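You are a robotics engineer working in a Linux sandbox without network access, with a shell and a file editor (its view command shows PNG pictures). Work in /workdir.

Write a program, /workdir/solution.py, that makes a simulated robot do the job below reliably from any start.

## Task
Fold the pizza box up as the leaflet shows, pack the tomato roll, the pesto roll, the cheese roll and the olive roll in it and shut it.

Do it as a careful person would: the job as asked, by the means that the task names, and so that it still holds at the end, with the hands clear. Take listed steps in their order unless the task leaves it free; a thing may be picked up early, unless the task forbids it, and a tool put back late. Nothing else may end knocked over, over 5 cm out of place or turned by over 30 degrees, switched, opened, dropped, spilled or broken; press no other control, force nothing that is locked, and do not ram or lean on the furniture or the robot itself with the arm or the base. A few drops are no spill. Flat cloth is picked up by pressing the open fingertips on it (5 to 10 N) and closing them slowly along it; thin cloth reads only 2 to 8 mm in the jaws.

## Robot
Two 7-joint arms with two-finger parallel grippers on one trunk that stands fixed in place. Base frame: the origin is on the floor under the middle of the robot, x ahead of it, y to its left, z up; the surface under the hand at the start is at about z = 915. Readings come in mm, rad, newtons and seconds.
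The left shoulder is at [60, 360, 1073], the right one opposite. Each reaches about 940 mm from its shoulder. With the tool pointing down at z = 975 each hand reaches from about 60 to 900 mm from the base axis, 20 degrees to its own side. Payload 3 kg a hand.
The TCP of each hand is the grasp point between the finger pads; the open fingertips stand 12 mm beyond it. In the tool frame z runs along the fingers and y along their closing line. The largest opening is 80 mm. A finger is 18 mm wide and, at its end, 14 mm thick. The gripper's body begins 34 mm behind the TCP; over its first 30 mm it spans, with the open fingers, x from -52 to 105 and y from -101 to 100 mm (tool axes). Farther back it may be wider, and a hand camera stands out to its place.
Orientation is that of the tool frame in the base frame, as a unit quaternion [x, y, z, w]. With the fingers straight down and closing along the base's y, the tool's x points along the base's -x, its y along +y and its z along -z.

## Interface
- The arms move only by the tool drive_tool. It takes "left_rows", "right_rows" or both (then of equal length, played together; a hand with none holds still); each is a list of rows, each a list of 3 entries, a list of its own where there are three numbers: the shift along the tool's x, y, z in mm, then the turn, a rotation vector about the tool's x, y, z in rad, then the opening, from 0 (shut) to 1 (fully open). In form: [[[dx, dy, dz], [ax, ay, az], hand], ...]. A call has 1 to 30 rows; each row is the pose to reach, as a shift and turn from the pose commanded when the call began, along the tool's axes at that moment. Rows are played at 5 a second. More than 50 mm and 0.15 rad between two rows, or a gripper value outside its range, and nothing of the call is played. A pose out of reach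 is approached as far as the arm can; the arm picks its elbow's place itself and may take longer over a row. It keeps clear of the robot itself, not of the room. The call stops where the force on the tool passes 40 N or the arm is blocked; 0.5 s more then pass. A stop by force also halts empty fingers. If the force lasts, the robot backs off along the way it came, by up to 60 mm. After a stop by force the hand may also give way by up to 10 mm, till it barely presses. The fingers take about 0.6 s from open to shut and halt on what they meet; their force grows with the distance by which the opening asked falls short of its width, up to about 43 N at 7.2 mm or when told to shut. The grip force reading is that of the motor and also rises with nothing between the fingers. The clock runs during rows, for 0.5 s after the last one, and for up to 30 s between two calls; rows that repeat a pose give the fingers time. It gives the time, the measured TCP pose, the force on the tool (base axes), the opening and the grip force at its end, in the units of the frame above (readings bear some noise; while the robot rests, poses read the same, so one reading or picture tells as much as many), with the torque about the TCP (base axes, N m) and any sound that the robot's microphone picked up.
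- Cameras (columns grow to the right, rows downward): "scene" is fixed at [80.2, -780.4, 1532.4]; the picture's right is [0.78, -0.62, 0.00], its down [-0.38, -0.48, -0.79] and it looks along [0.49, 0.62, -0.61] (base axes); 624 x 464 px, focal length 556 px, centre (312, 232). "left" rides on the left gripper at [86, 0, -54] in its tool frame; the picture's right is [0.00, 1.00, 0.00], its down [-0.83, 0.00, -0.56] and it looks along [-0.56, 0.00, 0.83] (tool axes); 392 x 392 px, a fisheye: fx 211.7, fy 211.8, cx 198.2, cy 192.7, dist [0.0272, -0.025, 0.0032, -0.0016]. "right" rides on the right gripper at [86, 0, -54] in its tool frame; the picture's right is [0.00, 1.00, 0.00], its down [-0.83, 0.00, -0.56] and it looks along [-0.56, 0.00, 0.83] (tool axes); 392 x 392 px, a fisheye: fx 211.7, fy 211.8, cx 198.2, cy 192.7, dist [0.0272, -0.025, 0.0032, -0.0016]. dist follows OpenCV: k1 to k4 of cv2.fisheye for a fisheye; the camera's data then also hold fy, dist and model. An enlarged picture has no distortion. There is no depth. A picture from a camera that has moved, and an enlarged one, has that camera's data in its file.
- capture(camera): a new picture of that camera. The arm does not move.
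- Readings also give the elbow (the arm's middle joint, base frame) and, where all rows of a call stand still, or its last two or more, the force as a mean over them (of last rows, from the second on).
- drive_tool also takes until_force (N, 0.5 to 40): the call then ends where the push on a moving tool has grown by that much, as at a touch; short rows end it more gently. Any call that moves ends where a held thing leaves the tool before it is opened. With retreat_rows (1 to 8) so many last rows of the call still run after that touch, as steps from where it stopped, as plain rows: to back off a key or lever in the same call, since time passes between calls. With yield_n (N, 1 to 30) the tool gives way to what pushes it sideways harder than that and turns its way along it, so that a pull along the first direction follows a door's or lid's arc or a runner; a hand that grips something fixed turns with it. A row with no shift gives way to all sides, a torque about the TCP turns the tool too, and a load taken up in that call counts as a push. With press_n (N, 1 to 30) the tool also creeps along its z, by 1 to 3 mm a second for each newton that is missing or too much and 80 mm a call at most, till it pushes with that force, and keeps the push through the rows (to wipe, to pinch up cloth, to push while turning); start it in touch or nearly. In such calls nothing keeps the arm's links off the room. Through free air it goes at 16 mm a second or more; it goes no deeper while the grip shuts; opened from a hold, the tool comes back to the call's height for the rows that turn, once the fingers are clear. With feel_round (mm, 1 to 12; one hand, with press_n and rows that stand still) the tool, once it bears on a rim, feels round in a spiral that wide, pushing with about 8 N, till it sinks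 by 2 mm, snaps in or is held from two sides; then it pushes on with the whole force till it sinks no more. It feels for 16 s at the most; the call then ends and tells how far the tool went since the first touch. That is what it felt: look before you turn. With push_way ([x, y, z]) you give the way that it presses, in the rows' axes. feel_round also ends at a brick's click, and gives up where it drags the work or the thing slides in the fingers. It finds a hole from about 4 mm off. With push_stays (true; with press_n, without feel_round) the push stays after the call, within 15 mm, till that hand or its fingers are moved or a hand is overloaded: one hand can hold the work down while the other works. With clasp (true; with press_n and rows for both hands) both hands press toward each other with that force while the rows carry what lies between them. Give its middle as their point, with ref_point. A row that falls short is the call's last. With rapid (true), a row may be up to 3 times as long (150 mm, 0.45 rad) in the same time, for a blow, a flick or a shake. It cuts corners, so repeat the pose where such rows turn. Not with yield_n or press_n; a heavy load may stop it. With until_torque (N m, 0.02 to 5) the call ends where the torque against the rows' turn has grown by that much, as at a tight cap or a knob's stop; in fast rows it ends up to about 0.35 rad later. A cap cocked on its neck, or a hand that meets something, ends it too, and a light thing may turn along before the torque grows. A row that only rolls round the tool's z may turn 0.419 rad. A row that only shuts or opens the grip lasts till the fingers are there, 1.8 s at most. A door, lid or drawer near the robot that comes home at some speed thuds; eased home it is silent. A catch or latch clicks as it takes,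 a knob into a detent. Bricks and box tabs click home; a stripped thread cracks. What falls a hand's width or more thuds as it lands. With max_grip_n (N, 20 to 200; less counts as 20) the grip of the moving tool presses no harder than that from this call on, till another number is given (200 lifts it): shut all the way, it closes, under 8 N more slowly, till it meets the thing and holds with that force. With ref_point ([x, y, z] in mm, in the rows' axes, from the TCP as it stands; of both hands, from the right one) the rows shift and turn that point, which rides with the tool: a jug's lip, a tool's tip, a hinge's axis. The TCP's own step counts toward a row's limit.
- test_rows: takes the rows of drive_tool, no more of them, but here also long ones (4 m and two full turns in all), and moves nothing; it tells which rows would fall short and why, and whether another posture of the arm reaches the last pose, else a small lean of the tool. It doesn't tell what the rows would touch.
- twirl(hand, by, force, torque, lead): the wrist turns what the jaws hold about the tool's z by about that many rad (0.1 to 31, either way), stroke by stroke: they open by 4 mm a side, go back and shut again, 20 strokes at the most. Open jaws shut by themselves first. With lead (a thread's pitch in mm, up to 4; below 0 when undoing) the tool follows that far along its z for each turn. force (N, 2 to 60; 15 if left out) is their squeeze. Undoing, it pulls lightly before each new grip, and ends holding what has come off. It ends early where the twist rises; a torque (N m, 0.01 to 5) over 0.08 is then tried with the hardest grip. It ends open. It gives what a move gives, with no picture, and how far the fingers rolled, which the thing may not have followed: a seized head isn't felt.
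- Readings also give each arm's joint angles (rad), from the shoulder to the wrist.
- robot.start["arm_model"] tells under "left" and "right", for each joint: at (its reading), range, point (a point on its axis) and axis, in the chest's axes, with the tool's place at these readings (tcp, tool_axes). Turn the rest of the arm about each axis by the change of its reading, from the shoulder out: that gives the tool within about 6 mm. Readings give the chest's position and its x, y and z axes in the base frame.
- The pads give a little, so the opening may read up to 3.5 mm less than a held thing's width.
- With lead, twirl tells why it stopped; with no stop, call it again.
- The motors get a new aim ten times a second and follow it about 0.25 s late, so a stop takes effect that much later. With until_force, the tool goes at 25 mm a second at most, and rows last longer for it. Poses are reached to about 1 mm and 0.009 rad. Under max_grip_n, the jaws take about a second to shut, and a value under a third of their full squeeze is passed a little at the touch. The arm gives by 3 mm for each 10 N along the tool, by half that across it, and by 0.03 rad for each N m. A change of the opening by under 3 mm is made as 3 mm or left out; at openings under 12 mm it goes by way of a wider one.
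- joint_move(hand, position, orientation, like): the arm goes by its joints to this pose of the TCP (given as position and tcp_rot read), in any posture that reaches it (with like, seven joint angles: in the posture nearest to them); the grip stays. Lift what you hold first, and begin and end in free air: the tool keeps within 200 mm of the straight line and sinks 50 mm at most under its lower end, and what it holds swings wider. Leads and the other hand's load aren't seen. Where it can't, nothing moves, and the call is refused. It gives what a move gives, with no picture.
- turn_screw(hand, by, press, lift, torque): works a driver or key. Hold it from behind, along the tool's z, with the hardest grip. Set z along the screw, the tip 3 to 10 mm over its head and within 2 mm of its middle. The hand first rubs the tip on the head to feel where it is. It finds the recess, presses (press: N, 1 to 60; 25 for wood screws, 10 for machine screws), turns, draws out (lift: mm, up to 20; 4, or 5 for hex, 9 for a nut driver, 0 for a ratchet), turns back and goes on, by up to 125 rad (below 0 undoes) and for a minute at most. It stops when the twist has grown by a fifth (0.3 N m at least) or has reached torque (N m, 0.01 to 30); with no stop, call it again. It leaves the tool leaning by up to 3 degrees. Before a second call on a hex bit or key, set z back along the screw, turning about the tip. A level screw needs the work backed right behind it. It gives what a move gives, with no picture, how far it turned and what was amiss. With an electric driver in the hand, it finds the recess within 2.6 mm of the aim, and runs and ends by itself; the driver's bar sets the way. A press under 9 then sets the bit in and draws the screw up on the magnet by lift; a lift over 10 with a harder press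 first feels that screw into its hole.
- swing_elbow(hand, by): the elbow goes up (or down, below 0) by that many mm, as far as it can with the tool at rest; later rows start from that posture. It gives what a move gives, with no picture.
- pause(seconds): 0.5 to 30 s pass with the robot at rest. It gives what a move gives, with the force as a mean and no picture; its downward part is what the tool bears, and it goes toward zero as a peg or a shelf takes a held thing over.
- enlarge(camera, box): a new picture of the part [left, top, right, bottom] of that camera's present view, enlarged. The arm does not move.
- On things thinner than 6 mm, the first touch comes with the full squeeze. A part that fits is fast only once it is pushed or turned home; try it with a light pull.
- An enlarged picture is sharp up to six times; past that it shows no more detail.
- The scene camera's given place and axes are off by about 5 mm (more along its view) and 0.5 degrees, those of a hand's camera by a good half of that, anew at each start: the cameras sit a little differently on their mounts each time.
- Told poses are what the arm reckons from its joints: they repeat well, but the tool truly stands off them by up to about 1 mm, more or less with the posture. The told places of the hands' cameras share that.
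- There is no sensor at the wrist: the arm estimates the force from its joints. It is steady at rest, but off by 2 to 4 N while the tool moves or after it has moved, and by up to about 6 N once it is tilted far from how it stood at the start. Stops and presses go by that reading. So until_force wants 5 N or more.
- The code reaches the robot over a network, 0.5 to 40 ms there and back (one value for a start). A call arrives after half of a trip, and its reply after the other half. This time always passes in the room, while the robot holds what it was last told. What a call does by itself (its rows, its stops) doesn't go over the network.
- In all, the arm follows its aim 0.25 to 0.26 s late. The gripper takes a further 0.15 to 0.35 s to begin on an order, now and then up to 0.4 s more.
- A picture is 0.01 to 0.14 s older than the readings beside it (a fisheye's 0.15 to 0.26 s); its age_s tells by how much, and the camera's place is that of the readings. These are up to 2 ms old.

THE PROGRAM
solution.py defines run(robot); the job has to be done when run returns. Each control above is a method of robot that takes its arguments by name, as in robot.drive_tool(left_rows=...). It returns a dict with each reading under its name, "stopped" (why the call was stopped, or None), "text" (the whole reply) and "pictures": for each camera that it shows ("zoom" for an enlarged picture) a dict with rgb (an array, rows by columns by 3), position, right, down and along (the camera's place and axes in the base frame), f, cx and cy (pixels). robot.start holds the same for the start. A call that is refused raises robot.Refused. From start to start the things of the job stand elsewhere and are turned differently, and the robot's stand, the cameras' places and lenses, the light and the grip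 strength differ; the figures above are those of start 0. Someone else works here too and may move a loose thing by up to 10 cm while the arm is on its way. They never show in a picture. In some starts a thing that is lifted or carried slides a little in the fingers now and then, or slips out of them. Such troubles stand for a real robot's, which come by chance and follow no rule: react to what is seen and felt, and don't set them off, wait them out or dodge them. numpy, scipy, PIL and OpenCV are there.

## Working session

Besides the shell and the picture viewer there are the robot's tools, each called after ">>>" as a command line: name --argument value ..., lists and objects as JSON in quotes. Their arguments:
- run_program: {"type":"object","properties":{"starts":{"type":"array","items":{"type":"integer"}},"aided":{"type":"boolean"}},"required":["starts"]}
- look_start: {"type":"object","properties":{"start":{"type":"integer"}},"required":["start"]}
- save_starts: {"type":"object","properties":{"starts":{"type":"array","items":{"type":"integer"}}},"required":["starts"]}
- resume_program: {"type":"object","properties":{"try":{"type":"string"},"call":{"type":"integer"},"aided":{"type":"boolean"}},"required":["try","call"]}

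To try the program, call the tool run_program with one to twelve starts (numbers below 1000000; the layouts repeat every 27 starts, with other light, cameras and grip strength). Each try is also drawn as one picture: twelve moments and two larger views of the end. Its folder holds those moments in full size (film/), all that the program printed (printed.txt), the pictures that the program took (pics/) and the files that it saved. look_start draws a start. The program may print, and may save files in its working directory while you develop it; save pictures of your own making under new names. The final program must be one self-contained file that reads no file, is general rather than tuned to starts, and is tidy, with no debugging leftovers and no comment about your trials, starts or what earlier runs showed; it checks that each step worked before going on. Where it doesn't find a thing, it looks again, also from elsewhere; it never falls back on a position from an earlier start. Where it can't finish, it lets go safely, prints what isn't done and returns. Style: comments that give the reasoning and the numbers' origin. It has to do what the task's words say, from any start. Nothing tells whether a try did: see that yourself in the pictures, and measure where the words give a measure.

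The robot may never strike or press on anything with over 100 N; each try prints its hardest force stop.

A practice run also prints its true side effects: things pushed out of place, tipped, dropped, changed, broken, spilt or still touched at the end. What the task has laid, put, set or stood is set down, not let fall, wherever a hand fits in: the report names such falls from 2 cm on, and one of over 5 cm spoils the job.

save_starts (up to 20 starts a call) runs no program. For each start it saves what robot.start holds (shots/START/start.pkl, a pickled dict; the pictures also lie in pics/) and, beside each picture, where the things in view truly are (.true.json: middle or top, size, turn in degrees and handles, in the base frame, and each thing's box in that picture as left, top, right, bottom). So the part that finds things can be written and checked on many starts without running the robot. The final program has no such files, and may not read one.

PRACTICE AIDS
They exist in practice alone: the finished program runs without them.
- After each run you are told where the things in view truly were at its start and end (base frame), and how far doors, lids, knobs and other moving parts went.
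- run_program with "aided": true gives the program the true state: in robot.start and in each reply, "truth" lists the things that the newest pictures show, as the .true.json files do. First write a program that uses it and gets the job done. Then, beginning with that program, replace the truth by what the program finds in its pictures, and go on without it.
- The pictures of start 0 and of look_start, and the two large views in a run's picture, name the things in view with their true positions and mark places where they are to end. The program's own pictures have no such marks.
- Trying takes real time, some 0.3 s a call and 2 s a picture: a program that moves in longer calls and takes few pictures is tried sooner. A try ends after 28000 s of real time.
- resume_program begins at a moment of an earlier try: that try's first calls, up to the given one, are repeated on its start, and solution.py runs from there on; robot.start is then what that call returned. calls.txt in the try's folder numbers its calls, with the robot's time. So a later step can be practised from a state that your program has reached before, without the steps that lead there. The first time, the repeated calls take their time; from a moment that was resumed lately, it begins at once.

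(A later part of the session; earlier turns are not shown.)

```bash
cd /workdir; sed -n 331,620p src/f_job.py
```

```text
        self.stop_pressing()
        self.arms.raise_elbow("left")

    def fold_far_side(self):
        """To 146 degrees, from which it springs back to nearly 80."""
        self.hold_overhang()
        self.slide(214, 365, OVER_FAR_SIDE, right=[far_ear_push(FRONT, 0, 84, 16)],
                   depths=(40, SIDE - 10))
        start, passing = far_side_push(15).shifted(-14), Pose([-60, 60, 160], down(100), 0)
        self.expect(FAR_SIDE, 78)
        self.move(right=[passing, start.shifted(z=80)])
        self.move(right=[start], step=20)
        self.move(right=[far_side_push(a) for a in [*span(15, 60, 5), 68, 76, *span(85, 146, 9)]],
                  step=8, hold=20)
        self.move(right=[far_side_push(a) for a in (120, 100, 85, 70)]
                  + [Pose([-125, -15, 90], down(180), 0), passing.opened(OPEN)], step=25)

    def fold_ear(self, s, t):
        """To 127 degrees, from which it springs back to about 70."""
        if s == FAR:
            self.hold_overhang()
        elif t == BACK:
            self.hold_near_side("left", -65, 15)
        else:
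            self.hold_near_side("right", 58, -25)
            self.locate(*OVER_FRONT)
        hand, side_angle = OTHER[self.holder], self.angles["side", s]
        push = far_ear_push if s == FAR else near_ear_push
        start, end = push(t, 0, side_angle, off=16), push(t, 55, side_angle)
        self.expect(("ear", s, t), 70)
        self.move(**{hand: [start.shifted(z=90), start]})
        self.move(**{hand: [push(t, a, side_angle) for a in span(0, 127.5, 7.5)]},
                  step=14, swing=0.14, hold=12)
        self.move(**{hand: [push(t, a, side_angle) for a in span(113, 55, 14.5)]
                     + [end.shifted(z=80)]}, step=30, swing=0.14)

    def set_near_side(self, *angles, **orders):
        """The holding hand takes the near side through these angles."""
        grip, now = self.at(self.holder), self.angles[NEAR_SIDE]
        way = [grip.turned(-Y, a - now, NEAR_CREASE) for a in angles]
        self.move(**{self.holder: way}, **orders)
        self.angles[NEAR_SIDE] = angles[-1]

    def fold_near_side(self):
        """To 100 degrees.  It would spring back to 60, but a hand holds it at 80 from here on."""
        self.hold_overhang()
        aside = ("right", 30, 260, 230, 0)
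        self.move(right=[self.overlook(*aside)])
        self.set_near_side(*span(self.angles[NEAR_SIDE], 66, 14), step=25)
        self.slide(214, 365, aside, left=[near_ear_push(FRONT, a, 80) for a in (0, 70, 127)],
                   right=[side_grip("right", 80, 58, -25, 0), side_grip("right", 80, -45, -5, 0),
                          near_ear_push(BACK, 0, 80, 16)])
        self.set_near_side(78, 89, 100, step=25, hold=8)
        self.set_near_side(90, 80)

    # -- the front wall

    def start_front_wall(self):
        """Stand the box on its front wall at 55 degrees; that then keeps about 24.  The pads
        bear only 0.35 N m, so for this the side is held near the front."""
        self.hold_near_side("right", 58, -25)
        self.move(left=[self.overlook("left", 100, -480, 300, -60)])
        self.hold_near_side("right", -45, -5)
        self.level = self.at("right")
        way = [self.level.turned(X, a, FRONT_CREASE).shifted(z=min(1, a / 20))
               for a in span(0, 55, 5)]
        self.expect("front", 24)
        self.move(right=way, hold=10)
        self.move(right=way[::-1], step=30)
        self.hold_near_side("right", 58, -25)

    def raise_front_wall(self):
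        """And bend the inner wall inward by 90 degrees."""
        way = [front_raise(a) for a in span(min(self.angles["front"], 60), 74, 6)]
        self.expect("front", 50)
        self.move(left=[way[0].shifted(v=-14, z=80), way[0].shifted(v=-14)])
        self.move(left=way, step=12)
        self.set_near_side(90)
        self.move(left=[front_raise(a) for a in (80, 86, 90)], step=12, hold=3)
        self.move(left=[front_bend(b) for b in span(10, 90, 10)], step=8, hold=1)

    def raise_front_wall_again(self):
        """If it has sprung back, its inner wall is bent already and can't steer it."""
        way = [front_hook(a) for a in span(min(self.angles["front"], 60), 90, 6)]
        self.move(left=[way[0].shifted(v=-12, z=80), way[0].shifted(v=-12)])
        self.move(left=way[:-2], step=8)
        self.set_near_side(90)
        self.move(left=[*way[-2:], *(front_hook(90, lean) for lean in span(10, 40, 10))], step=8)
        self.move(left=[front_hook(90, 40, 44)], hold=3)
        self.move(left=[front_hook(90, lean, 44) for lean in span(35, 0, 5)])

    def roll_over(self):
        """Raise the front wall, bend the inner wall over the ears and pinch it down."""
        self.hold_near_side("right", 58, -25)
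        self.slide(150, 365, OVER_FRONT, left=[front_grip(0, 80), front_grip(0, 4)],
                   right=[side_grip("right", 80, 58, -25, 0)])
        bent = self.angles.get("top", 0) + self.angles.get("inner", 0) > 50
        if bent:
            self.raise_front_wall_again()
        else:
            self.raise_front_wall()
        for name in "front", "top", "inner":    # what they keep if the tabs don't catch
            self.expect(name, 48)
        self.arms.clicks = 0
        way = [front_pinch(b) for b in span(118 if bent else 96, 154, 7.5)]
        way += [front_grip(gap, way[-1].tip[2]).shifted(v=gap / 2 - 5) for gap in (23, 19)]
        for pose in way:
            self.move(left=[pose], hold=1, may_stop=GAVE_WAY)
        self.seat_tabs()
        self.unsure = {}
        self.angles.update({NEAR_SIDE: 89, FAR_SIDE: 89, "top": 90, "inner": 90,
                            ("ear", NEAR, FRONT): 90, ("ear", FAR, FRONT): 90})
        self.expect("front", 90, otherwise=90)

    def seat_tabs(self):
        """Pinched shut, the inner wall's tabs scrape over the base to their slots, which takes
        20 N.  For a weak grip the fingers go as low as the palm allows, lean on the inner wall
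        and let go in between.  Pressed down, each tab enters with a click."""
        grip = front_grip(0, 8.5).shifted(v=-2)
        for _ in range(8):
            self.move(left=[grip], hold=8, may_stop=GAVE_WAY)
            width = self.arms.width("left")
            home = width < 10    # three layers of card are 9 mm
            if home:    # the outer pad slides in a light grip; the inner one takes its wall along
                self.move(left=[grip], hold=10, press_n=25, max_grip_n=20, may_stop=GAVE_WAY)
            self.move(left=[grip.opened(max(12, width + 3.5))], hold=2, max_grip_n=200)
            self.arms.settle("left")
            if home:    # the palm on the wall's top does the rest
                self.move(left=[self.at("left")], hold=10, press_n=20)
                self.move(left=[self.at("left").shifted(z=12)], hold=1)
                self.arms.settle("left")
            if self.arms.clicks >= 2:
                self.move(left=[front_grip(32)] * 3 + [front_grip(32, 80)], hold=2)
                return self.arms.settle("left")
        raise Trouble("the front wall's tabs haven't clicked home")

    # -- the back wall and the lid

    def pinch_back_ear(self, s):
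        """The back wall can't sweep in an ear that stands at 70 degrees: it would lift it by its
        corner.  Pinched against its side, to 152 degrees, the ear keeps a right angle."""
        astride = partial(ear_pinch, s)
        self.hold_front_wall()
        self.slide(118, 365, OVER_BACK, left=[front_grip(0)], depths=(60, 250),
                   right=[ear_pinch(side, 74, v, 46) for side in (NEAR, FAR) for v in (61, 122)])
        self.expect(("ear", s, BACK), 88)
        self.move(right=[astride(74, 122, 46, 80), astride(74, 122, 46)], step=30)
        self.move(right=[astride(74, 65, 46)], step=8)
        self.move(right=[astride(76, 63, 36)] * 3 + [astride(77.5, 61.5, 28)] * 3
                  + [astride(78, 61, 22)], hold=20)
        self.move(right=[astride(74, 65, 46)], hold=2)
        self.move(right=[astride(74, 115, 46), astride(74, 115, 46, 80)], step=20)

    def slide_for_hook(self, name, viewpoint):
        """Over the far wing the hand's body reaches 110 mm farther in than the lid does."""
        self.hold_front_wall()
        self.slide(118, 480, viewpoint, left=[front_grip(0)], right=hook_reach(name, 45),
                   depths=(60, 170 if name == ("wing", FAR) else 250))

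    def raise_back_wall(self):
        """With the box tipped, a pad gets under the flap's end and takes lid and back wall up to
        97 degrees.  They sink back to about 33 under the lid's weight."""
        self.slide_for_hook(("wing", FAR), OVER_BACK)
        start = hook(Y, LID_END + FLAP, (-83, 39), (7, 8))
        self.expect("back", 33)
        self.move(left=self.tipped(8), right=[start.shifted(z=120)], step=30)
        self.move(right=[start], step=25)
        self.move(right=[lid_end_hook(6)], step=8)
        self.move(left=self.tipped(7, 5, 3, 1, 0), right=[lid_end_hook(a) for a in span(9, 21, 3)])
        self.move(right=[lid_end_hook(a) for a in (26, 32, 38, *span(45, 97, 6.5))], hold=12)
        self.move(right=[lid_end_hook(a) for a in span(91, 45, 6.6)]
                  + [lid_end_hook(45).shifted(z=70)])

    def fold_on_lid(self, name):
        """One finger presses the lid flat; the other takes the panel's edge up on its pad's ledge
        and, closing, bends it.  The wings have to keep a right angle to find their way in between
        the sides; the flap is steered in by a finger, so 56 degrees will do."""
        def stairs(poses):    # the jaws make no step under 3 mm, so they move every other row
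            return [pose.opened(poses[i | 1].gap) for i, pose in enumerate(poses)]

        stroke, result = (2.8, 56) if name == "flap" else (6, 90)
        self.slide_for_hook(name, OVER_RAISED_LID)
        way = hook_approach(name, max(25, self.angles["back"] + 7))
        self.expect("back", 0)
        self.expect(name, result)
        self.move(left=self.tipped(10), right=way[:2])
        self.move(right=way[1:], step=25)
        self.move(right=[hook_on(name, (-65, 42), (25, 8))], step=6)
        self.move(left=self.tipped(0), hold=1)
        way = [hook_stroke(name, t) for t in np.linspace(0, stroke, 2 * int(2.5 * stroke) + 1)]
        self.move(right=[hook_on(name, (-67, 28), (25, 6)), hook_on(name, (-67.5, 16), (25, 5)),
                         hook_on(name, (-67.5, 8), (25, 4)), way[0]], step=5)
        press = dict(press_n=20, push_stays=True)
        self.move(right=way[:1], hold=5, **press)
        self.move(right=stairs(way[1:]), **press)
        self.move(right=way[-1:], hold=14, **press)
        self.move(right=stairs(way[-2:-14:-1]), **press)
        # Opened while they still press, the fingers would jam on the lid.
        off = way[-13].shifted(z=16)
        self.move(right=[off], step=8, hold=1)
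        off = off.shifted(*4 * (PANELS[name][1] + Z)).opened(min(OPEN, off.gap + 24))
        self.move(right=[off.turned(X, a, BACK_CREASE)._replace(axes=turn(X, a / 2) @ off.axes)
                         for a in (0, 10, 20)], step=30)

    def raise_lid(self):
        """Pressing the lid flat has undone the back wall's fold; this makes it good."""
        self.slide_for_hook("flap", OVER_LID)
        start, end = behind_lid(21).shifted(v=35, z=-5), behind_lid(45)
        self.expect("back", 34)
        self.move(left=self.tipped(15), right=[start.shifted(z=90), start], step=30)
        self.move(right=[behind_lid(21)], step=10)
        self.move(left=self.tipped(0), hold=1)
        self.move(right=[behind_lid(a) for a in span(27, 98.5, 6.5)], hold=12)
        self.move(right=[behind_lid(a) for a in span(91, 45, 6.6)]
                  + [end.shifted(v=30), end.shifted(v=60, z=100)])

    def set_box_down(self):
        """Where the left hand reaches into it, if it can, and both have room to shut it."""
        self.hold_front_wall()
        self.slide(145, 480, OVER_RAISED_LID, left=[front_stop(), *map(over_place, PLACES)],
                   right=[behind_lid(21), behind_lid(80), lid_pinch(11)], depths=(60, 160))
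        self.let_go()
        self.count_packed()

    # -- the rolls

    def count_packed(self):
        self.rest("left")
        view = self.locate(*OVER_INSIDE)
        rolls = find_rolls(view, self.box, (0, 0), 70)
        self.packed = [roll.spot for roll in rolls if is_packed(roll.spot)]
        self.astray = [roll.spot for roll in rolls if not is_packed(roll.spot)]
        return len(self.packed)

    def loose_rolls(self):
        """The rolls that are still to pack, in the task's order.  They lie where the free counter
        ends; one that was moved or has fallen is looked for all the way to the box."""
        wanted, rolls = [*FILLINGS.values()][len(self.packed):], []
        u, v, _ = self.box.from_room(self.counter.to_room([-120, self.room[FRONT] - 100, 0]))
        for hand, around, heading in (("left", (u, v), 0), ("left", (u, v / 2), -20),
                                      ("left", (u, v - 120), -50), ("right", (0, -40), 0)):
            self.rest(OTHER[hand])
            eye = around + 70 * ray(heading)
            view = self.look(hand, self.overlook(hand, *eye, 260, heading))
            for roll in find_rolls(view, self.box, around, 200):
                if not is_packed(roll.spot) and all(
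                        np.linalg.norm(roll.spot - other.spot) > ROLL for other in rolls):
                    rolls.append(roll)
            if len(rolls) >= len(wanted):
                break
        if not rolls:
            raise Trouble("no loose roll is to be seen")
        _, order = linear_sum_assignment([[np.linalg.norm(roll.hue - hue) for roll in rolls]
                                          for hue in wanted])
        return [rolls[i].spot for i in order]

    def roll_grip(self, spot, others):
        """The fingers close along the counter where they have room to.  Far in on the counter,
        the hand leans forward, clear of whatever stands at the back."""
        heading = max(span(-97.5, 60, 7.5),
                      key=lambda h: min(6, finger_room(spot, h, others)) - abs(h) / 45)
        return heading, np.clip((self.depth(*spot) - 160) / 4, 0, 14)

    def pack_roll(self):
        """Pack the next roll, on the place that leaves the rest within reach too."""
        def effort(hand, spot, place):
            poses = [over_roll(spot, *self.roll_grip(spot, [])), over_place(place)]
            return (hand == "right") + strain(hand, self.box, poses)

        spots = self.astray or self.loose_rolls()
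        free = [p for p in PLACES if not any(np.all(p * spot > 0) for spot in self.packed)]
        _, places = linear_sum_assignment([[min(effort(hand, spot, place) for hand in SHOULDERS)
                                            for place in free] for spot in spots])
        spot, place = spots[0], free[places[0]]
        hand = min(SHOULDERS, key=lambda h: effort(h, spot, place))
        self.rest(OTHER[hand])
        source = self.pick_roll(hand, spot, spots[1:] + self.packed)
        try:
            self.carry_roll(hand, source, over_place(place))
        except Trouble:
            if self.arms.holds(hand):
                self.carry_roll(hand, self.at(hand), source)
            raise

    def pick_roll(self, hand, spot, others):
        """Two more looks on the way down, as someone may move it or its neighbours meanwhile."""
        heading, lean = self.roll_grip(spot, others)
        self.move(**{hand: [over_roll(spot, heading, lean).shifted(z=170)]})
        for height in 90, 30:
            view = self.look(hand, over_roll(spot, heading, lean).shifted(z=height))
```

```bash
cd /workdir; sed -n 621,860p src/f_job.py
```

```text
            spots = sorted((roll.spot for roll in find_rolls(view, self.box, spot, 90)),
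                           key=lambda found: np.linalg.norm(found - spot))
            if not spots or np.linalg.norm(spots[0] - spot) > 15:
                raise Trouble("the roll is no longer where it was")
            spot = spots[0]
            if finger_room(spot, heading, spots[1:]) < 1.5:
                raise Trouble("the fingers have no room beside the roll")
        grip = over_roll(spot, heading, lean)
        self.move(**{hand: [grip.shifted(z=25)]})
        self.move(**{hand: [grip]}, step=5, until_force=8)
        # 2 mm under its width a roll gives 1 N, which holds it.  Jaws that meet resistance short
        # of their order squeeze far harder, which would dent it.  Asked to close by 2.2 mm they
        # close by 3, so from just outside the roll they are past the order when they meet it.
        self.move(**{hand: [grip.opened(2 * ROLL + 1)]})
        for _ in range(2):
            grip = grip.opened(self.arms.width(hand) - 2.2)
            self.move(**{hand: [grip]}, hold=2, may_stop=GAVE_WAY)
            if self.arms.holds(hand):
                return grip
        raise Trouble("the fingers don't close on the roll")

    def carry_roll(self, hand, source, target):
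        """No higher than the other rolls and the walls call for, in case it slips."""
        def carried(part):
            spot = (source.tip + part * (target.tip - source.tip))[:2]
            height = np.interp(np.abs(spot).max(), [135, 165], [68, 42])
            return Pose(np.r_[spot, height], source.axes, held.gap)

        held = target.opened(source.gap)
        way = [carried(part) for part in span(0, 1, 0.1)]
        self.move(**{hand: way[:1]}, step=15)
        if not self.arms.holds(hand):
            raise Trouble("the fingers have come up empty")
        self.move(**{hand: [*way, way[-1]._replace(axes=target.axes), held.shifted(z=22)]}, step=30)
        self.move(**{hand: [held]}, step=5, until_force=8, may_stop=TOUCHED)
        if self.at(hand).tip[2] > held.tip[2] + 12:
            raise Trouble("something lies where the roll is to go")
        free = self.at(hand).opened(2 * ROLL + 7)
        self.move(**{hand: [free]}, hold=3)
        self.move(**{hand: [free.shifted(z=90)]})

    # -- shutting

    def bend_lid(self):
        """Raise the lid, and bend its own crease by 52 degrees with the fingertips low on it, where
        they can't tip the box.  It then stands upright and leaves a hand room behind it."""
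        def low(wall_angle, slope):
            return edges_on(on_lid(wall_angle, slope, 70), -40)

        self.move(right=[behind_lid(a) for a in span(21, 79.5, 6.5)], step=25)
        self.move(right=[edges_on((131, 176), -40), low(80, 100), low(90, 90)], step=15)
        self.move(right=[low(90, slope) for slope in span(83, 38, 7.5)], step=10, hold=12)
        self.move(right=[low(90, slope) for slope in span(45, 90, 15)]
                  + [low(70, 110), low(70, 110).shifted(v=110)], step=20)

    def lower_lid(self):
        """One finger brings the lid down to 17 degrees; the other ends behind the back wall."""
        def pushing(wall_angle, slope, distance):
            return in_file(on_lid(wall_angle, slope, distance), behind=FINGER)

        def sinking(slope):
            rise = np.tan(np.radians(slope))
            return in_file(np.array([30.5, 51 + 61 * rise + max(0, 13 * rise - 7.5)]))

        way = [pushing(a, 155 - a, 64) for a in span(45, 90, 7.5)]
        self.move(right=[way[0].shifted(v=70), way[0]])
        self.move(right=way, step=15)
        self.move(right=[pushing(90, slope, 70) for slope in span(59, 41, 6)] + [sinking(35)],
                  step=8)
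        self.move(right=[sinking(slope) for slope in (29, 23, 19)] + [lid_pinch(17)], step=5)

    def tuck_flap(self):
        """The left fingertips push the flap behind the front wall and follow it down till it has
        entered.  They aim 4 mm deeper than that takes, as both arms give.  A flap that lands on the
        wall instead holds the right hand up by 3 mm."""
        def on_flap(slope, angle, deeper):
            return edges_on(on_lid(90, slope, LID) - MID * frontward(slope + 90) + [deeper, 0]
                            + 15 * frontward(angle - 90) + MID * frontward(angle), 45)

        slopes = span(16, 10.6, 0.9)
        self.move(left=[edges_on((-118, 48), 60), edges_on((-118, 95), 50)], step=25)
        for deeper in 4, 7, 10:
            self.move(left=[edges_on((-98, 100), 45)], right=[lid_pinch(17)], step=15, hold=1)
            self.move(left=[on_flap(17, a, deeper) for a in span(58, -5, 7)], step=3, hold=1)
            free = self.arms.lag("right")[2]
            self.move(left=[on_flap(slope, -5, deeper) for slope in slopes],
                      right=[lid_pinch(slope) for slope in slopes], hold=1)
            entered = self.arms.lag("right")[2] - free < 2
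            self.move(left=[on_flap(10.6, -5, -20).shifted(z=2)], step=5)
            if entered:
                return
        raise Trouble("the flap doesn't get behind the front wall")

    def press_lid(self):
        """Down to the walls' height; then the right hand leaves upward, as it would have to if
        the lid came up behind it."""
        self.move(left=[edges_on(point, 55) for point in ((-105, 115), (-62, 115), (-62, 104))],
                  step=20)
        self.move(left=[edges_on((-62, 63), 55)], step=5, until_force=14, may_stop=TOUCHED, hold=10)
        off = lid_pinch(11).shifted(v=15, z=5)
        self.move(left=[edges_on((-62, 90), 55), edges_on((-150, 200), 55)],
                  right=[off, off.shifted(z=150), self.within_room("right", off.shifted(z=215))])

    def shut(self):
        for name in {"back", "lid"} & self.angles.keys():
            self.expect(name, self.angles[name], otherwise=40)
        self.locate(*OVER_RAISED_LID)
        straight, start = self.angles.get("lid", 0) < 15, behind_lid(21).shifted(v=20)
        self.move(right=[start.shifted(z=150), start] if straight else [start.shifted(z=150)])
        self.move(left=[Pose([0, -130, 150], turn(X, 30) @ down(45), OPEN),
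                        edges_on((-115, 100), 60), edges_on((-110, 46), 60)])
        self.move(left=[front_stop()], step=8)
        self.expect("lid", 92, otherwise=40)
        self.expect("back", 88, otherwise=40)
        if straight:
            self.bend_lid()
        self.lower_lid()
        self.tuck_flap()
        self.press_lid()

    def is_shut(self):
        """A lid whose flap hasn't entered springs open, or stands 13 degrees ajar on the flap."""
        self.locate("right", 130, 40, 320, 0)
        return self.angles["back"] + self.angles.get("lid", 0) >= 171

    def push_box_in(self):
        """For the left hand to reach into it, the box may have had to overhang the edge."""
        if self.depth(SIDE, 0) < 3:
            way = self.depth(SIDE + 15, 0)
            push = Pose([SIDE + MID + HALF, 0, 20], down(), OPEN)
            self.move(right=[push.shifted(12, z=100), push.shifted(12)])
            self.move(right=[push.shifted(way)], step=8)
            self.move(right=[push.shifted(way + 12), push.shifted(way + 12, z=120)])
            self.box = self.box.moved(way, 0)

    # -- the order of work, and what to do when a step fails

    def steps(self):
        """Title, action and check of each step.  The least angles are two thirds to five sixths
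        of what the card keeps; with less, the step after wouldn't work."""
        def crease(name, least, viewpoint):
            return partial(self.stands, name, least, viewpoint)

        def ear(s, t, viewpoint):
            return partial(self.fold_ear, s, t), crease(("ear", s, t), 45, viewpoint)

        def back_ear(s):
            return partial(self.pinch_back_ear, s), crease(("ear", s, BACK), 78, OVER_BACK)

        def on_the_lid(name, least, viewpoint):
            return partial(self.fold_on_lid, name), crease(name, least, viewpoint)

        return [
            ("find the blank", self.survey, None),
            ("draw the blank to the counter's edge", self.bring_to_edge, None),
            ("measure the free counter", self.measure_room, None),
            ("start the far side", self.start_far_side, crease(FAR_SIDE, 5, OVER_FAR_SIDE)),
            ("fold up the far side", self.fold_far_side, crease(FAR_SIDE, 65, OVER_FAR_SIDE)),
            ("fold in the far front ear", *ear(FAR, FRONT, OVER_FAR_SIDE)),
            ("fold in the far back ear", *ear(FAR, BACK, OVER_FAR_SIDE)),
            ("fold up the near side", self.fold_near_side, crease(NEAR_SIDE, 45, OVER_NEAR_SIDE)),
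            ("fold in the near back ear", *ear(NEAR, BACK, OVER_NEAR_SIDE)),
            ("fold in the near front ear", *ear(NEAR, FRONT, OVER_FRONT)),
            ("start the front wall", self.start_front_wall, crease("front", 14, OVER_FRONT)),
            ("roll the front wall over", self.roll_over, crease("front", 75, OVER_FRONT)),
            ("square the near back ear", *back_ear(NEAR)),
            ("square the far back ear", *back_ear(FAR)),
            ("raise the back wall", self.raise_back_wall, crease("back", 20, OVER_RAISED_LID)),
            ("fold in the far wing", *on_the_lid(("wing", FAR), 75, OVER_LID)),
            ("fold in the near wing", *on_the_lid(("wing", NEAR), 75, OVER_LID)),
            ("fold in the flap", *on_the_lid("flap", 40, OVER_FLAP)),
            ("raise the lid", self.raise_lid, crease("back", 24, OVER_RAISED_LID)),
            ("set the box down", self.set_box_down, None),
            *[(f"pack the {filling} roll", self.pack_roll, lambda n=n: self.count_packed() > n)
              for n, filling in enumerate(FILLINGS)],
            ("shut the lid", self.shut, self.is_shut),
            ("push the box onto the counter", self.push_box_in,
             lambda: self.is_shut() and self.depth(SIDE, 0) > 0),
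        ]

    def withdraw(self, hand):
        """Open, draw back along the fingers, rise and go aside, as far as each of these can go."""
        pose = self.at(hand).opened(min(OPEN, self.arms.width(hand) + 16))
        back = pose.shifted(*-50 * pose.axes[:, 2] * (pose.tip[2] < HEADROOM - 50))
        for way in [pose] * 4, [back], [back.shifted(z=max(0, HEADROOM - back.tip[2]))]:
            with suppress(*self.troubles):
                self.move(**{hand: way}, step=25)
        if self.counter:
            with suppress(*self.troubles):
                self.rest(hand)

    def back_off(self):
        """Clear the working hand, set the box level and let go of it."""
        last = self.holder or "left"
        self.withdraw(OTHER[last])
        with suppress(*self.troubles):
            if self.holder and self.level:
                self.move(**{last: [self.level]}, step=20)
        with suppress(*self.troubles):
            self.let_go()
        self.withdraw(last)
        if NEAR_SIDE in self.angles and self.angles.get("front", 0) < 75:    # it springs back
            self.expect(NEAR_SIDE, min(58, self.angles[NEAR_SIDE]))

    def attempt(self, title, action, check):
        """Do a step till its check passes.  A step without one raises Trouble if it fails.  After
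        trouble, the check also finds the box anew, and the step takes the hold that it needs."""
        for _ in range(TRIES):
            try:
                for hand in SHOULDERS:
                    if hand != self.holder and self.arms.is_wound(hand):
                        self.rest(hand)
                action()
                self.level = None
                if not check or check():
                    return
                print(f"{title}: the look shows it undone")
            except self.troubles as trouble:
                print(f"{title}: {trouble}")
                self.back_off()
                if check and check():
                    return
                if not check and self.counter:
                    self.locate(*OVER_INSIDE)
        raise Trouble(f"it has failed {TRIES} times")


def run(robot):
    job = Job(robot)
    steps = job.steps()
    for done, step in enumerate(steps):
        try:
            job.attempt(*step)
        except job.troubles as trouble:
            job.back_off()
            print(f"Gave up, as {trouble}.  Not done:", "; ".join(s[0] for s in steps[done:]))
            return
    print("The box is folded, packed and shut.")
```

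```bash
cd /workdir; cat src/a_model.py src/c_things.py src/d_arms.py
```

```text
"""Fold a pizza box up from its flat blank, pack four rolls in it and shut it.

Folded card springs back to a little over half of the angle it was bent to, so every
panel is bent well past its final angle.  One hand holds the box while the other folds.

All poses are written in the box's frame, in mm and degrees: the origin is on the counter
under the middle of the base, u points to the side nearer the robot, v points to the lid
(the robot's right) and z points up.  The hand cameras tell where that frame is.
"""
from contextlib import suppress
from functools import cached_property, partial
from typing import NamedTuple

import cv2
import numpy as np
from scipy.optimize import least_squares, linear_sum_assignment
from scipy.spatial.transform import Rotation


class Trouble(Exception):
    """A step has not worked; the text tells what was seen or felt."""


# ------------------------------------------------------------------------------ geometry

TABLE = 915.0    # height of the counter, from the task
X, Y, Z = np.eye(3)


def turn(axis, degrees):
    return Rotation.from_rotvec(np.radians(degrees) * np.asarray(axis, float)).as_matrix()


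def ray(degrees):
    """Unit vector of a plane, at an angle to its first axis."""
    return np.array([np.cos(np.radians(degrees)), np.sin(np.radians(degrees))])


def unit(vectors):
    return vectors / np.maximum(np.linalg.norm(vectors, axis=-1, keepdims=True), 1e-9)


def wrap(degrees):
    return (degrees + 180) % 360 - 180


def span(first, last, step):
    """Even steps of at most `step` from first to last, both included."""
    return np.linspace(first, last, int(np.ceil(abs(last - first) / step - 1e-9)) + 1)


class Frame(NamedTuple):
    """A place and a heading on the counter, in the robot's base frame."""
    x: float
    y: float
    yaw: float

    @property
    def axes(self):
        return turn(Z, self.yaw)

    def to_room(self, points):
        return np.asarray(points, float) @ self.axes.T + [self.x, self.y, TABLE]

    def from_room(self, points):
        return (np.asarray(points, float) - [self.x, self.y, TABLE]) @ self.axes

    def moved(self, u, v, yaw=0.0):
        return Frame(*self.to_room([u, v, 0])[:2], self.yaw + yaw)


# ------------------------------------------------------------------------------- the box
# Sizes are those of the die-cut blank, measured in rectified pictures to about 0.5 mm.

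MID = 1.5        # half the card's thickness: the creases hinge at this height
SIDE = 86.5      # u of the side creases
END = 91.5       # v of the back crease, -v of the front crease
EAR = 88.0       # v of the ears' creases
WALL = 48.0      # from crease to crease up the front and back walls
WALL_TOP = 7.0   # the strip between the front wall and the inner wall
INNER = 47.5     # the inner wall, with its tabs
LID = 173.0      # from the lid's crease to the flap's
WING = 81.5      # u of the wings' creases
FLAP = 39.0      # depth of the flap and the wings
LID_ROOT = END + WALL
LID_END = LID_ROOT + LID
NEAR, FAR, BACK, FRONT = 1, -1, 1, -1    # signs of u and v


def cut_panels():
    """name: (parent, way out from the crease, the crease's distance that way, outline)."""
    def strip(*half):
        return [*half, *[(-u, v) for u, v in half[::-1]]]

    top, inner, foot = -LID_ROOT - np.cumsum([0, WALL_TOP, INNER])
    panels = {
        "base": (None, X, 0, strip((SIDE, -END), (SIDE, END))),
        "front": ("base", -Y, END, strip((87, -END), (87, top))),
        "top": ("front", -Y, -top, strip((84, top), (84, inner))),
        "inner": ("top", -Y, -inner, strip((82.5, inner), (80, foot + 2.5), (64, foot + 2.5),
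                                           (61, foot), (32, foot), (29, foot + 2.5))),
        "back": ("base", Y, END, strip((86, END), (86, LID_ROOT))),
        "lid": ("back", Y, LID_ROOT, strip((WING, LID_ROOT), (WING, LID_END))),
        "flap": ("lid", Y, LID_END, strip((77, LID_END), (65, LID_END + FLAP))),
    }
    wing = [(145, 0), (147, 9), (153, 17), (162, 24), (175, 32), (190, 39), (290, 39), (305, 0)]
    for s in NEAR, FAR:
        side = [(SIDE, -EAR), (134, -EAR), (134, EAR), (SIDE, EAR)]
        panels["side", s] = ("base", s * X, SIDE, [(s * u, v) for u, v in side])
        panels["wing", s] = ("lid", s * X, WING, [(s * (WING + h), v) for v, h in wing])
        for t, end in (BACK, 142), (FRONT, 146):
            ear = [(89, EAR), (89, end), (122.5, end), (132.5, end - 20), (132.5, EAR)]
            panels["ear", s, t] = (("side", s), t * Y, EAR, [(s * u, t * v) for u, v in ear])
    return panels


PANELS = cut_panels()


def rim_of(outline, pitch=6.0):
    """Points round an outline in the card's middle plane, with the outline's direction."""
    corners = np.c_[outline, np.full(len(outline), MID)]
    points, along = [], []
    for a, b in zip(corners, np.roll(corners, -1, 0)):
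        count = max(1, round(np.linalg.norm(b - a) / pitch))
        points += [a + (b - a) * (i + 0.5) / count for i in range(count)]
        along += [unit(b - a)] * count
    return np.array(points), np.array(along)


RIMS = {name: rim_of(panel[3]) for name, panel in PANELS.items()}


def folded(angles):
    """Turn and shift that take each panel from the flat blank to these crease angles."""
    places = {None: (np.eye(3), np.zeros(3))}
    for name, (parent, out, distance, _) in PANELS.items():
        axes, shift = places[parent]
        fold, hinge = turn(np.cross(out, Z), angles.get(name, 0)), out * distance + MID * Z
        places[name] = (axes @ fold, shift + axes @ (hinge - fold @ hinge))
    del places[None]
    return places


def rim_points(angles):
    """All rim points of the folded box, the rims' directions and the panels' normals."""
    parts = [(RIMS[name][0] @ axes.T + shift, RIMS[name][1] @ axes.T,
              np.tile(axes[:, 2], (len(RIMS[name][0]), 1)))
             for name, (axes, shift) in folded(angles).items()]
    return [np.vstack(column) for column in zip(*parts)]


def find_counter(view, around):
    """The counter's front edge near a place, as a frame on it whose u points out over the
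    drop; None unless it shows along 25 cm.  Wood has little blue; floor and doors are grey."""
    cell, best = 2.0, (125, None)
    us, vs = np.arange(-150, 420, cell), np.arange(-450, 450, cell)
    for yaw in span(172, 188, 0.5):
        line = Frame(around.x, around.y, yaw)
        rgb, seen = view.from_above(line, us, vs, 0.0)
        grey = np.clip((view.hue(rgb)[..., 1] + 0.8) / 0.5, 0, 1)
        rise = ((grey[4:] - grey[:-4]) * (seen[4:] & seen[:-4])).sum(1)
        rise = np.convolve(rise, [0.25, 0.5, 0.25], "same")
        if rise.max() > best[0]:
            best = (rise.max(), line.moved(us[rise.argmax() + 2], 0))
    return best[1]


def free_run(view, counter, start, way):
    """How far along the counter's edge, from v = start, the 23 cm behind that edge are bare
    wood: the v of the first thing in the way, or of the end of what the view shows."""
    vs = start + way * np.arange(0, 260, 4.0)
    rgb, seen = view.from_above(counter, np.arange(-230, -14, 4.0), vs, 0.0)
    foreign = (view.hue(cv2.blur(rgb, (3, 3)))[..., 1] > -0.42) & seen
    blocked = cv2.erode(foreign.astype(np.uint8), np.ones((3, 3))).any(0) | (seen.mean(0) < 0.5)
    return vs[blocked.argmax() if blocked.any() else -1] - 4 * way


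# Hue of each roll's top, filling and dough together, in the order that the task lists them.
FILLINGS = {"tomato": (-0.55, -0.80), "pesto": (-0.30, -0.88),
            "cheese": (-0.37, -1.15), "olive": (-0.39, -0.77)}
ROLL = 26.0    # a roll's radius; it is 20 mm high


class Roll(NamedTuple):
    spot: np.ndarray
    hue: np.ndarray


def find_rolls(view, frame, around, reach):
    """The rolls within `reach` of a spot (u, v), the plainest first.  Dough has nearly the colour
    of the wood, so a roll is told by its filling: a spiral of 7.7 mm pitch.  Its correlation with
    the picture's fine pattern is about 0.6 on a roll and at most 0.3 anywhere else."""
    grid = np.arange(-reach - 17, reach + 18.0)
    rgb, seen = view.from_above(frame.moved(*around), grid, grid, 23.5)    # the tops' height
    yellow = np.log(np.maximum(rgb @ np.float32([1, 1, -1]), 0) + 20)    # shows the cheese best
    pattern = cv2.GaussianBlur(yellow, (0, 0), 1.3) - cv2.GaussianBlur(yellow, (0, 0), 2)
    x, y = np.mgrid[-17:18, -17:18]
    disc, phase = np.hypot(x, y) < 17, 2 * np.pi * np.hypot(x, y) / 7.7 - np.arctan2(y, x)

    def mean(image, weight=1):
        return cv2.filter2D(np.float32(image), -1, np.float32(weight * disc / disc.sum()))

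    match = np.hypot(mean(pattern, np.cos(phase)), mean(pattern, np.sin(phase)))
    hue, rolls = view.hue(mean(rgb)), []
    odd = np.min([np.linalg.norm(hue - known, axis=-1) for known in FILLINGS.values()], axis=0)
    match *= (odd < 0.25) * (mean(seen) > 0.99) / np.sqrt(np.abs(mean(pattern ** 2)) + 1e-5)
    while match.max() > 0.36:
        i, j = np.unravel_index(match.argmax(), match.shape)
        rolls.append(Roll(np.add(around, [grid[i], grid[j]]), hue[i, j]))
        match[np.hypot(*np.meshgrid(grid - grid[i], grid - grid[j], indexing="ij")) < 44] = 0
    return rolls
# ---------------------------------------------------------------------------------- arms

BEYOND = 12.0    # the fingertips end this far beyond the TCP
FINGER = 15.0    # a fingertip's thickness, pad and backing
HALF = 9.0       # half a fingertip's width
OPEN = 80.0
SHOULDERS = {"left": np.array([60, 360, 1073]), "right": np.array([60, -360, 1073])}
CAMERA = np.array([86, 0, -54 - BEYOND])    # from the fingertips, in the tool's axes
# The wrist's centre lies 207 mm behind the TCP and 88 mm off the tool's axis (arm model).  The
# elbow is straight when it is 717 mm from the shoulder and folded shut at 200 mm.
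STRETCH = (228, 700)
UPRIGHT = 580    # up to this far out from the shoulder, a raised hand's upper arm can be upright
# The robot's words for two stops: at a touch, and where jaws that held something close further.
TOUCHED, GAVE_WAY = "as much as was asked", "held thing left the tool"
SHORT = "hand can't reach its pose"


class Pose(NamedTuple):
    """A hand's pose: the point between its fingertips' ends, its axes and its opening in mm."""
    tip: np.ndarray
    axes: np.ndarray
    gap: float

    def shifted(self, u=0.0, v=0.0, z=0.0):
        return self._replace(tip=np.add(self.tip, [u, v, z]))

    def opened(self, gap):
        return self._replace(gap=gap)

    def turned(self, axis, degrees, about):
        rotation = turn(axis, degrees)
        return Pose(about + rotation @ np.subtract(self.tip, about), rotation @ self.axes, self.gap)


def down(heading=0.0):
    """Fingers straight down.  At heading 0 they close along v, with the camera on the u side."""
    return turn(Z, heading) @ np.diag([1.0, -1.0, -1.0])


def stretch(hand, frame, pose):
    """Distance from the shoulder to the wrist's centre."""
    along = frame.axes @ pose.axes[:, 2]
    to_shoulder = SHOULDERS[hand] - frame.to_room(pose.tip) + (207 + BEYOND) * along
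    axial = to_shoulder @ along
    return np.hypot(axial, np.linalg.norm(to_shoulder - axial * along) - 88)


def strain(hand, frame, poses):
    """By how many mm the worst of these poses is too far from the shoulder, or too near."""
    reaches = [stretch(hand, frame, pose) for pose in poses]
    return max([0] + [max(STRETCH[0] - reach, reach - STRETCH[1]) for reach in reaches])


class Arms:
    """Plays lists of poses, given in some frame, as the relative rows that drive_tool takes."""

    def __init__(self, robot):
        self.robot, self.reading = robot, robot.start
        self.aim = {hand: self.measured(hand, min(OPEN, self.width(hand))) for hand in SHOULDERS}
        self.clicks = 0    # how many the microphone has picked up

    def width(self, hand):
        return self.reading[hand + "_gripper_width"]

    def holds(self, hand):
        """Whether the fingers bear on something.  Empty, the grip force reads 0.1 N; in a light
        grip it scatters by 0.5 N, so it is read four times."""
        forces = [self.robot.pause(seconds=0.5)[hand + "_grip_force"] for _ in range(4)]
        return np.mean(forces) > 0.3

    def measured(self, hand, gap):
        axes = Rotation.from_quat(self.reading[hand + "_tcp_rot"]).as_matrix()
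        return Pose(self.reading[hand + "_position"] + BEYOND * axes[:, 2], axes, gap)

    def lag(self, hand):
        return self.measured(hand, 0).tip - self.aim[hand].tip

    def settle(self, hand):
        """A press shifts the robot's own aim; with the hand at rest in free air that shows."""
        if np.linalg.norm(self.lag(hand)) > 2:    # poses are reached to about 1 mm
            self.aim[hand] = self.aim[hand].shifted(*self.lag(hand))

    def pose(self, hand, frame):
        tip, axes, gap = self.aim[hand]
        return Pose(frame.from_room(tip), frame.axes.T @ axes, gap)

    def path(self, hand, frame, poses, step, swing):
        """Poses in the room, at most `step` mm and `swing` rad apart."""
        path = [self.aim[hand]]
        for pose in poses:
            start, end = path[-1], Pose(frame.to_room(pose.tip), frame.axes @ pose.axes, pose.gap)
            rotation = Rotation.from_matrix(start.axes.T @ end.axes).as_rotvec()
            rows = max(np.linalg.norm(end.tip - start.tip) / step, np.linalg.norm(rotation) / swing)
            for part in span(0, 1, 1 / max(1, rows))[1:]:
                axes = start.axes @ Rotation.from_rotvec(part * rotation).as_matrix()
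                path.append(Pose(start.tip + part * (end.tip - start.tip), axes, end.gap))
        return path[1:]

    def row(self, hand, pose):
        tip, axes, _ = self.aim[hand]
        shift = pose.tip - tip - BEYOND * (pose.axes[:, 2] - axes[:, 2])
        return [(axes.T @ shift).tolist(),
                Rotation.from_matrix(axes.T @ pose.axes).as_rotvec().tolist(),
                float(np.clip(pose.gap / OPEN, 0, 1))]

    def raise_elbow(self, hand):
        """Behind a level hand the arm tends to swing its elbow back, where the trunk then blocks
        it.  Once it is on top, it stays there."""
        self.reading = self.robot.swing_elbow(hand=hand, by=400)

    def is_wound(self, hand):
        """As the upper arm passes the upright, the joints before and after the shoulder's can
        wind up against each other.  The elbow then sticks out sideways, in the other arm's way."""
        return abs(self.reading[hand + "_joint angles"][2]) > 1

    def unwind(self, hand):
        """With the upper arm upright, those two turn back and the hand hardly moves."""
        self.raise_elbow(hand)
        first, lean, third, *others = self.reading[hand + "_joint angles"]
        if self.is_wound(hand) and abs(lean) < 0.3:
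            self.reading = self.robot.joint_move(
                hand=hand, position=self.reading[hand + "_position"],
                orientation=self.reading[hand + "_tcp_rot"], like=[first + third, 0, 0, *others])
            self.aim[hand] = self.measured(hand, self.aim[hand].gap)

    def falls_short(self, hand):
        """A pose just out of reach will do: the card and the arm give by as much."""
        skew = Rotation.from_matrix(self.aim[hand].axes.T @ self.measured(hand, 0).axes)
        return np.linalg.norm(self.lag(hand)) > 6 or skew.magnitude() > 0.06

    def move(self, frame, step=40, swing=0.13, hold=0, may_stop=None, **orders):
        """Take the `left` and `right` hands through their poses, then rest for `hold` rows.
        Other orders go to drive_tool.  Returns whether it stopped for the reason `may_stop`;
        any other stop is trouble."""
        paths = {hand: self.path(hand, frame, orders.pop(hand), step, swing)
                 for hand in SHOULDERS if hand in orders}
        length = max(map(len, paths.values())) + hold
        for first in range(0, length, 30):
            rows = range(first, min(first + 30, length))
            parts = {hand: [path[min(i, len(path) - 1)] for i in rows]
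                     for hand, path in paths.items()}
            self.reading = self.robot.drive_tool(
                **{hand + "_rows": [self.row(hand, pose) for pose in part]
                   for hand, part in parts.items()}, **orders)
            self.aim.update({hand: part[-1] for hand, part in parts.items()})
            self.clicks += self.reading["text"].count("click")
            stop = self.reading["stopped"]
            for hand in parts:
                if not stop and f"{hand} hand out of reach" in self.reading["text"]:
                    stop = self.falls_short(hand) and f"the {hand} {SHORT}"
                    self.aim[hand] = self.measured(hand, self.aim[hand].gap)
            if stop:
                self.aim = {hand: self.measured(hand, aim.gap) for hand, aim in self.aim.items()}
                if may_stop and may_stop in stop:
                    return True
                raise Trouble(stop)
        return False
```

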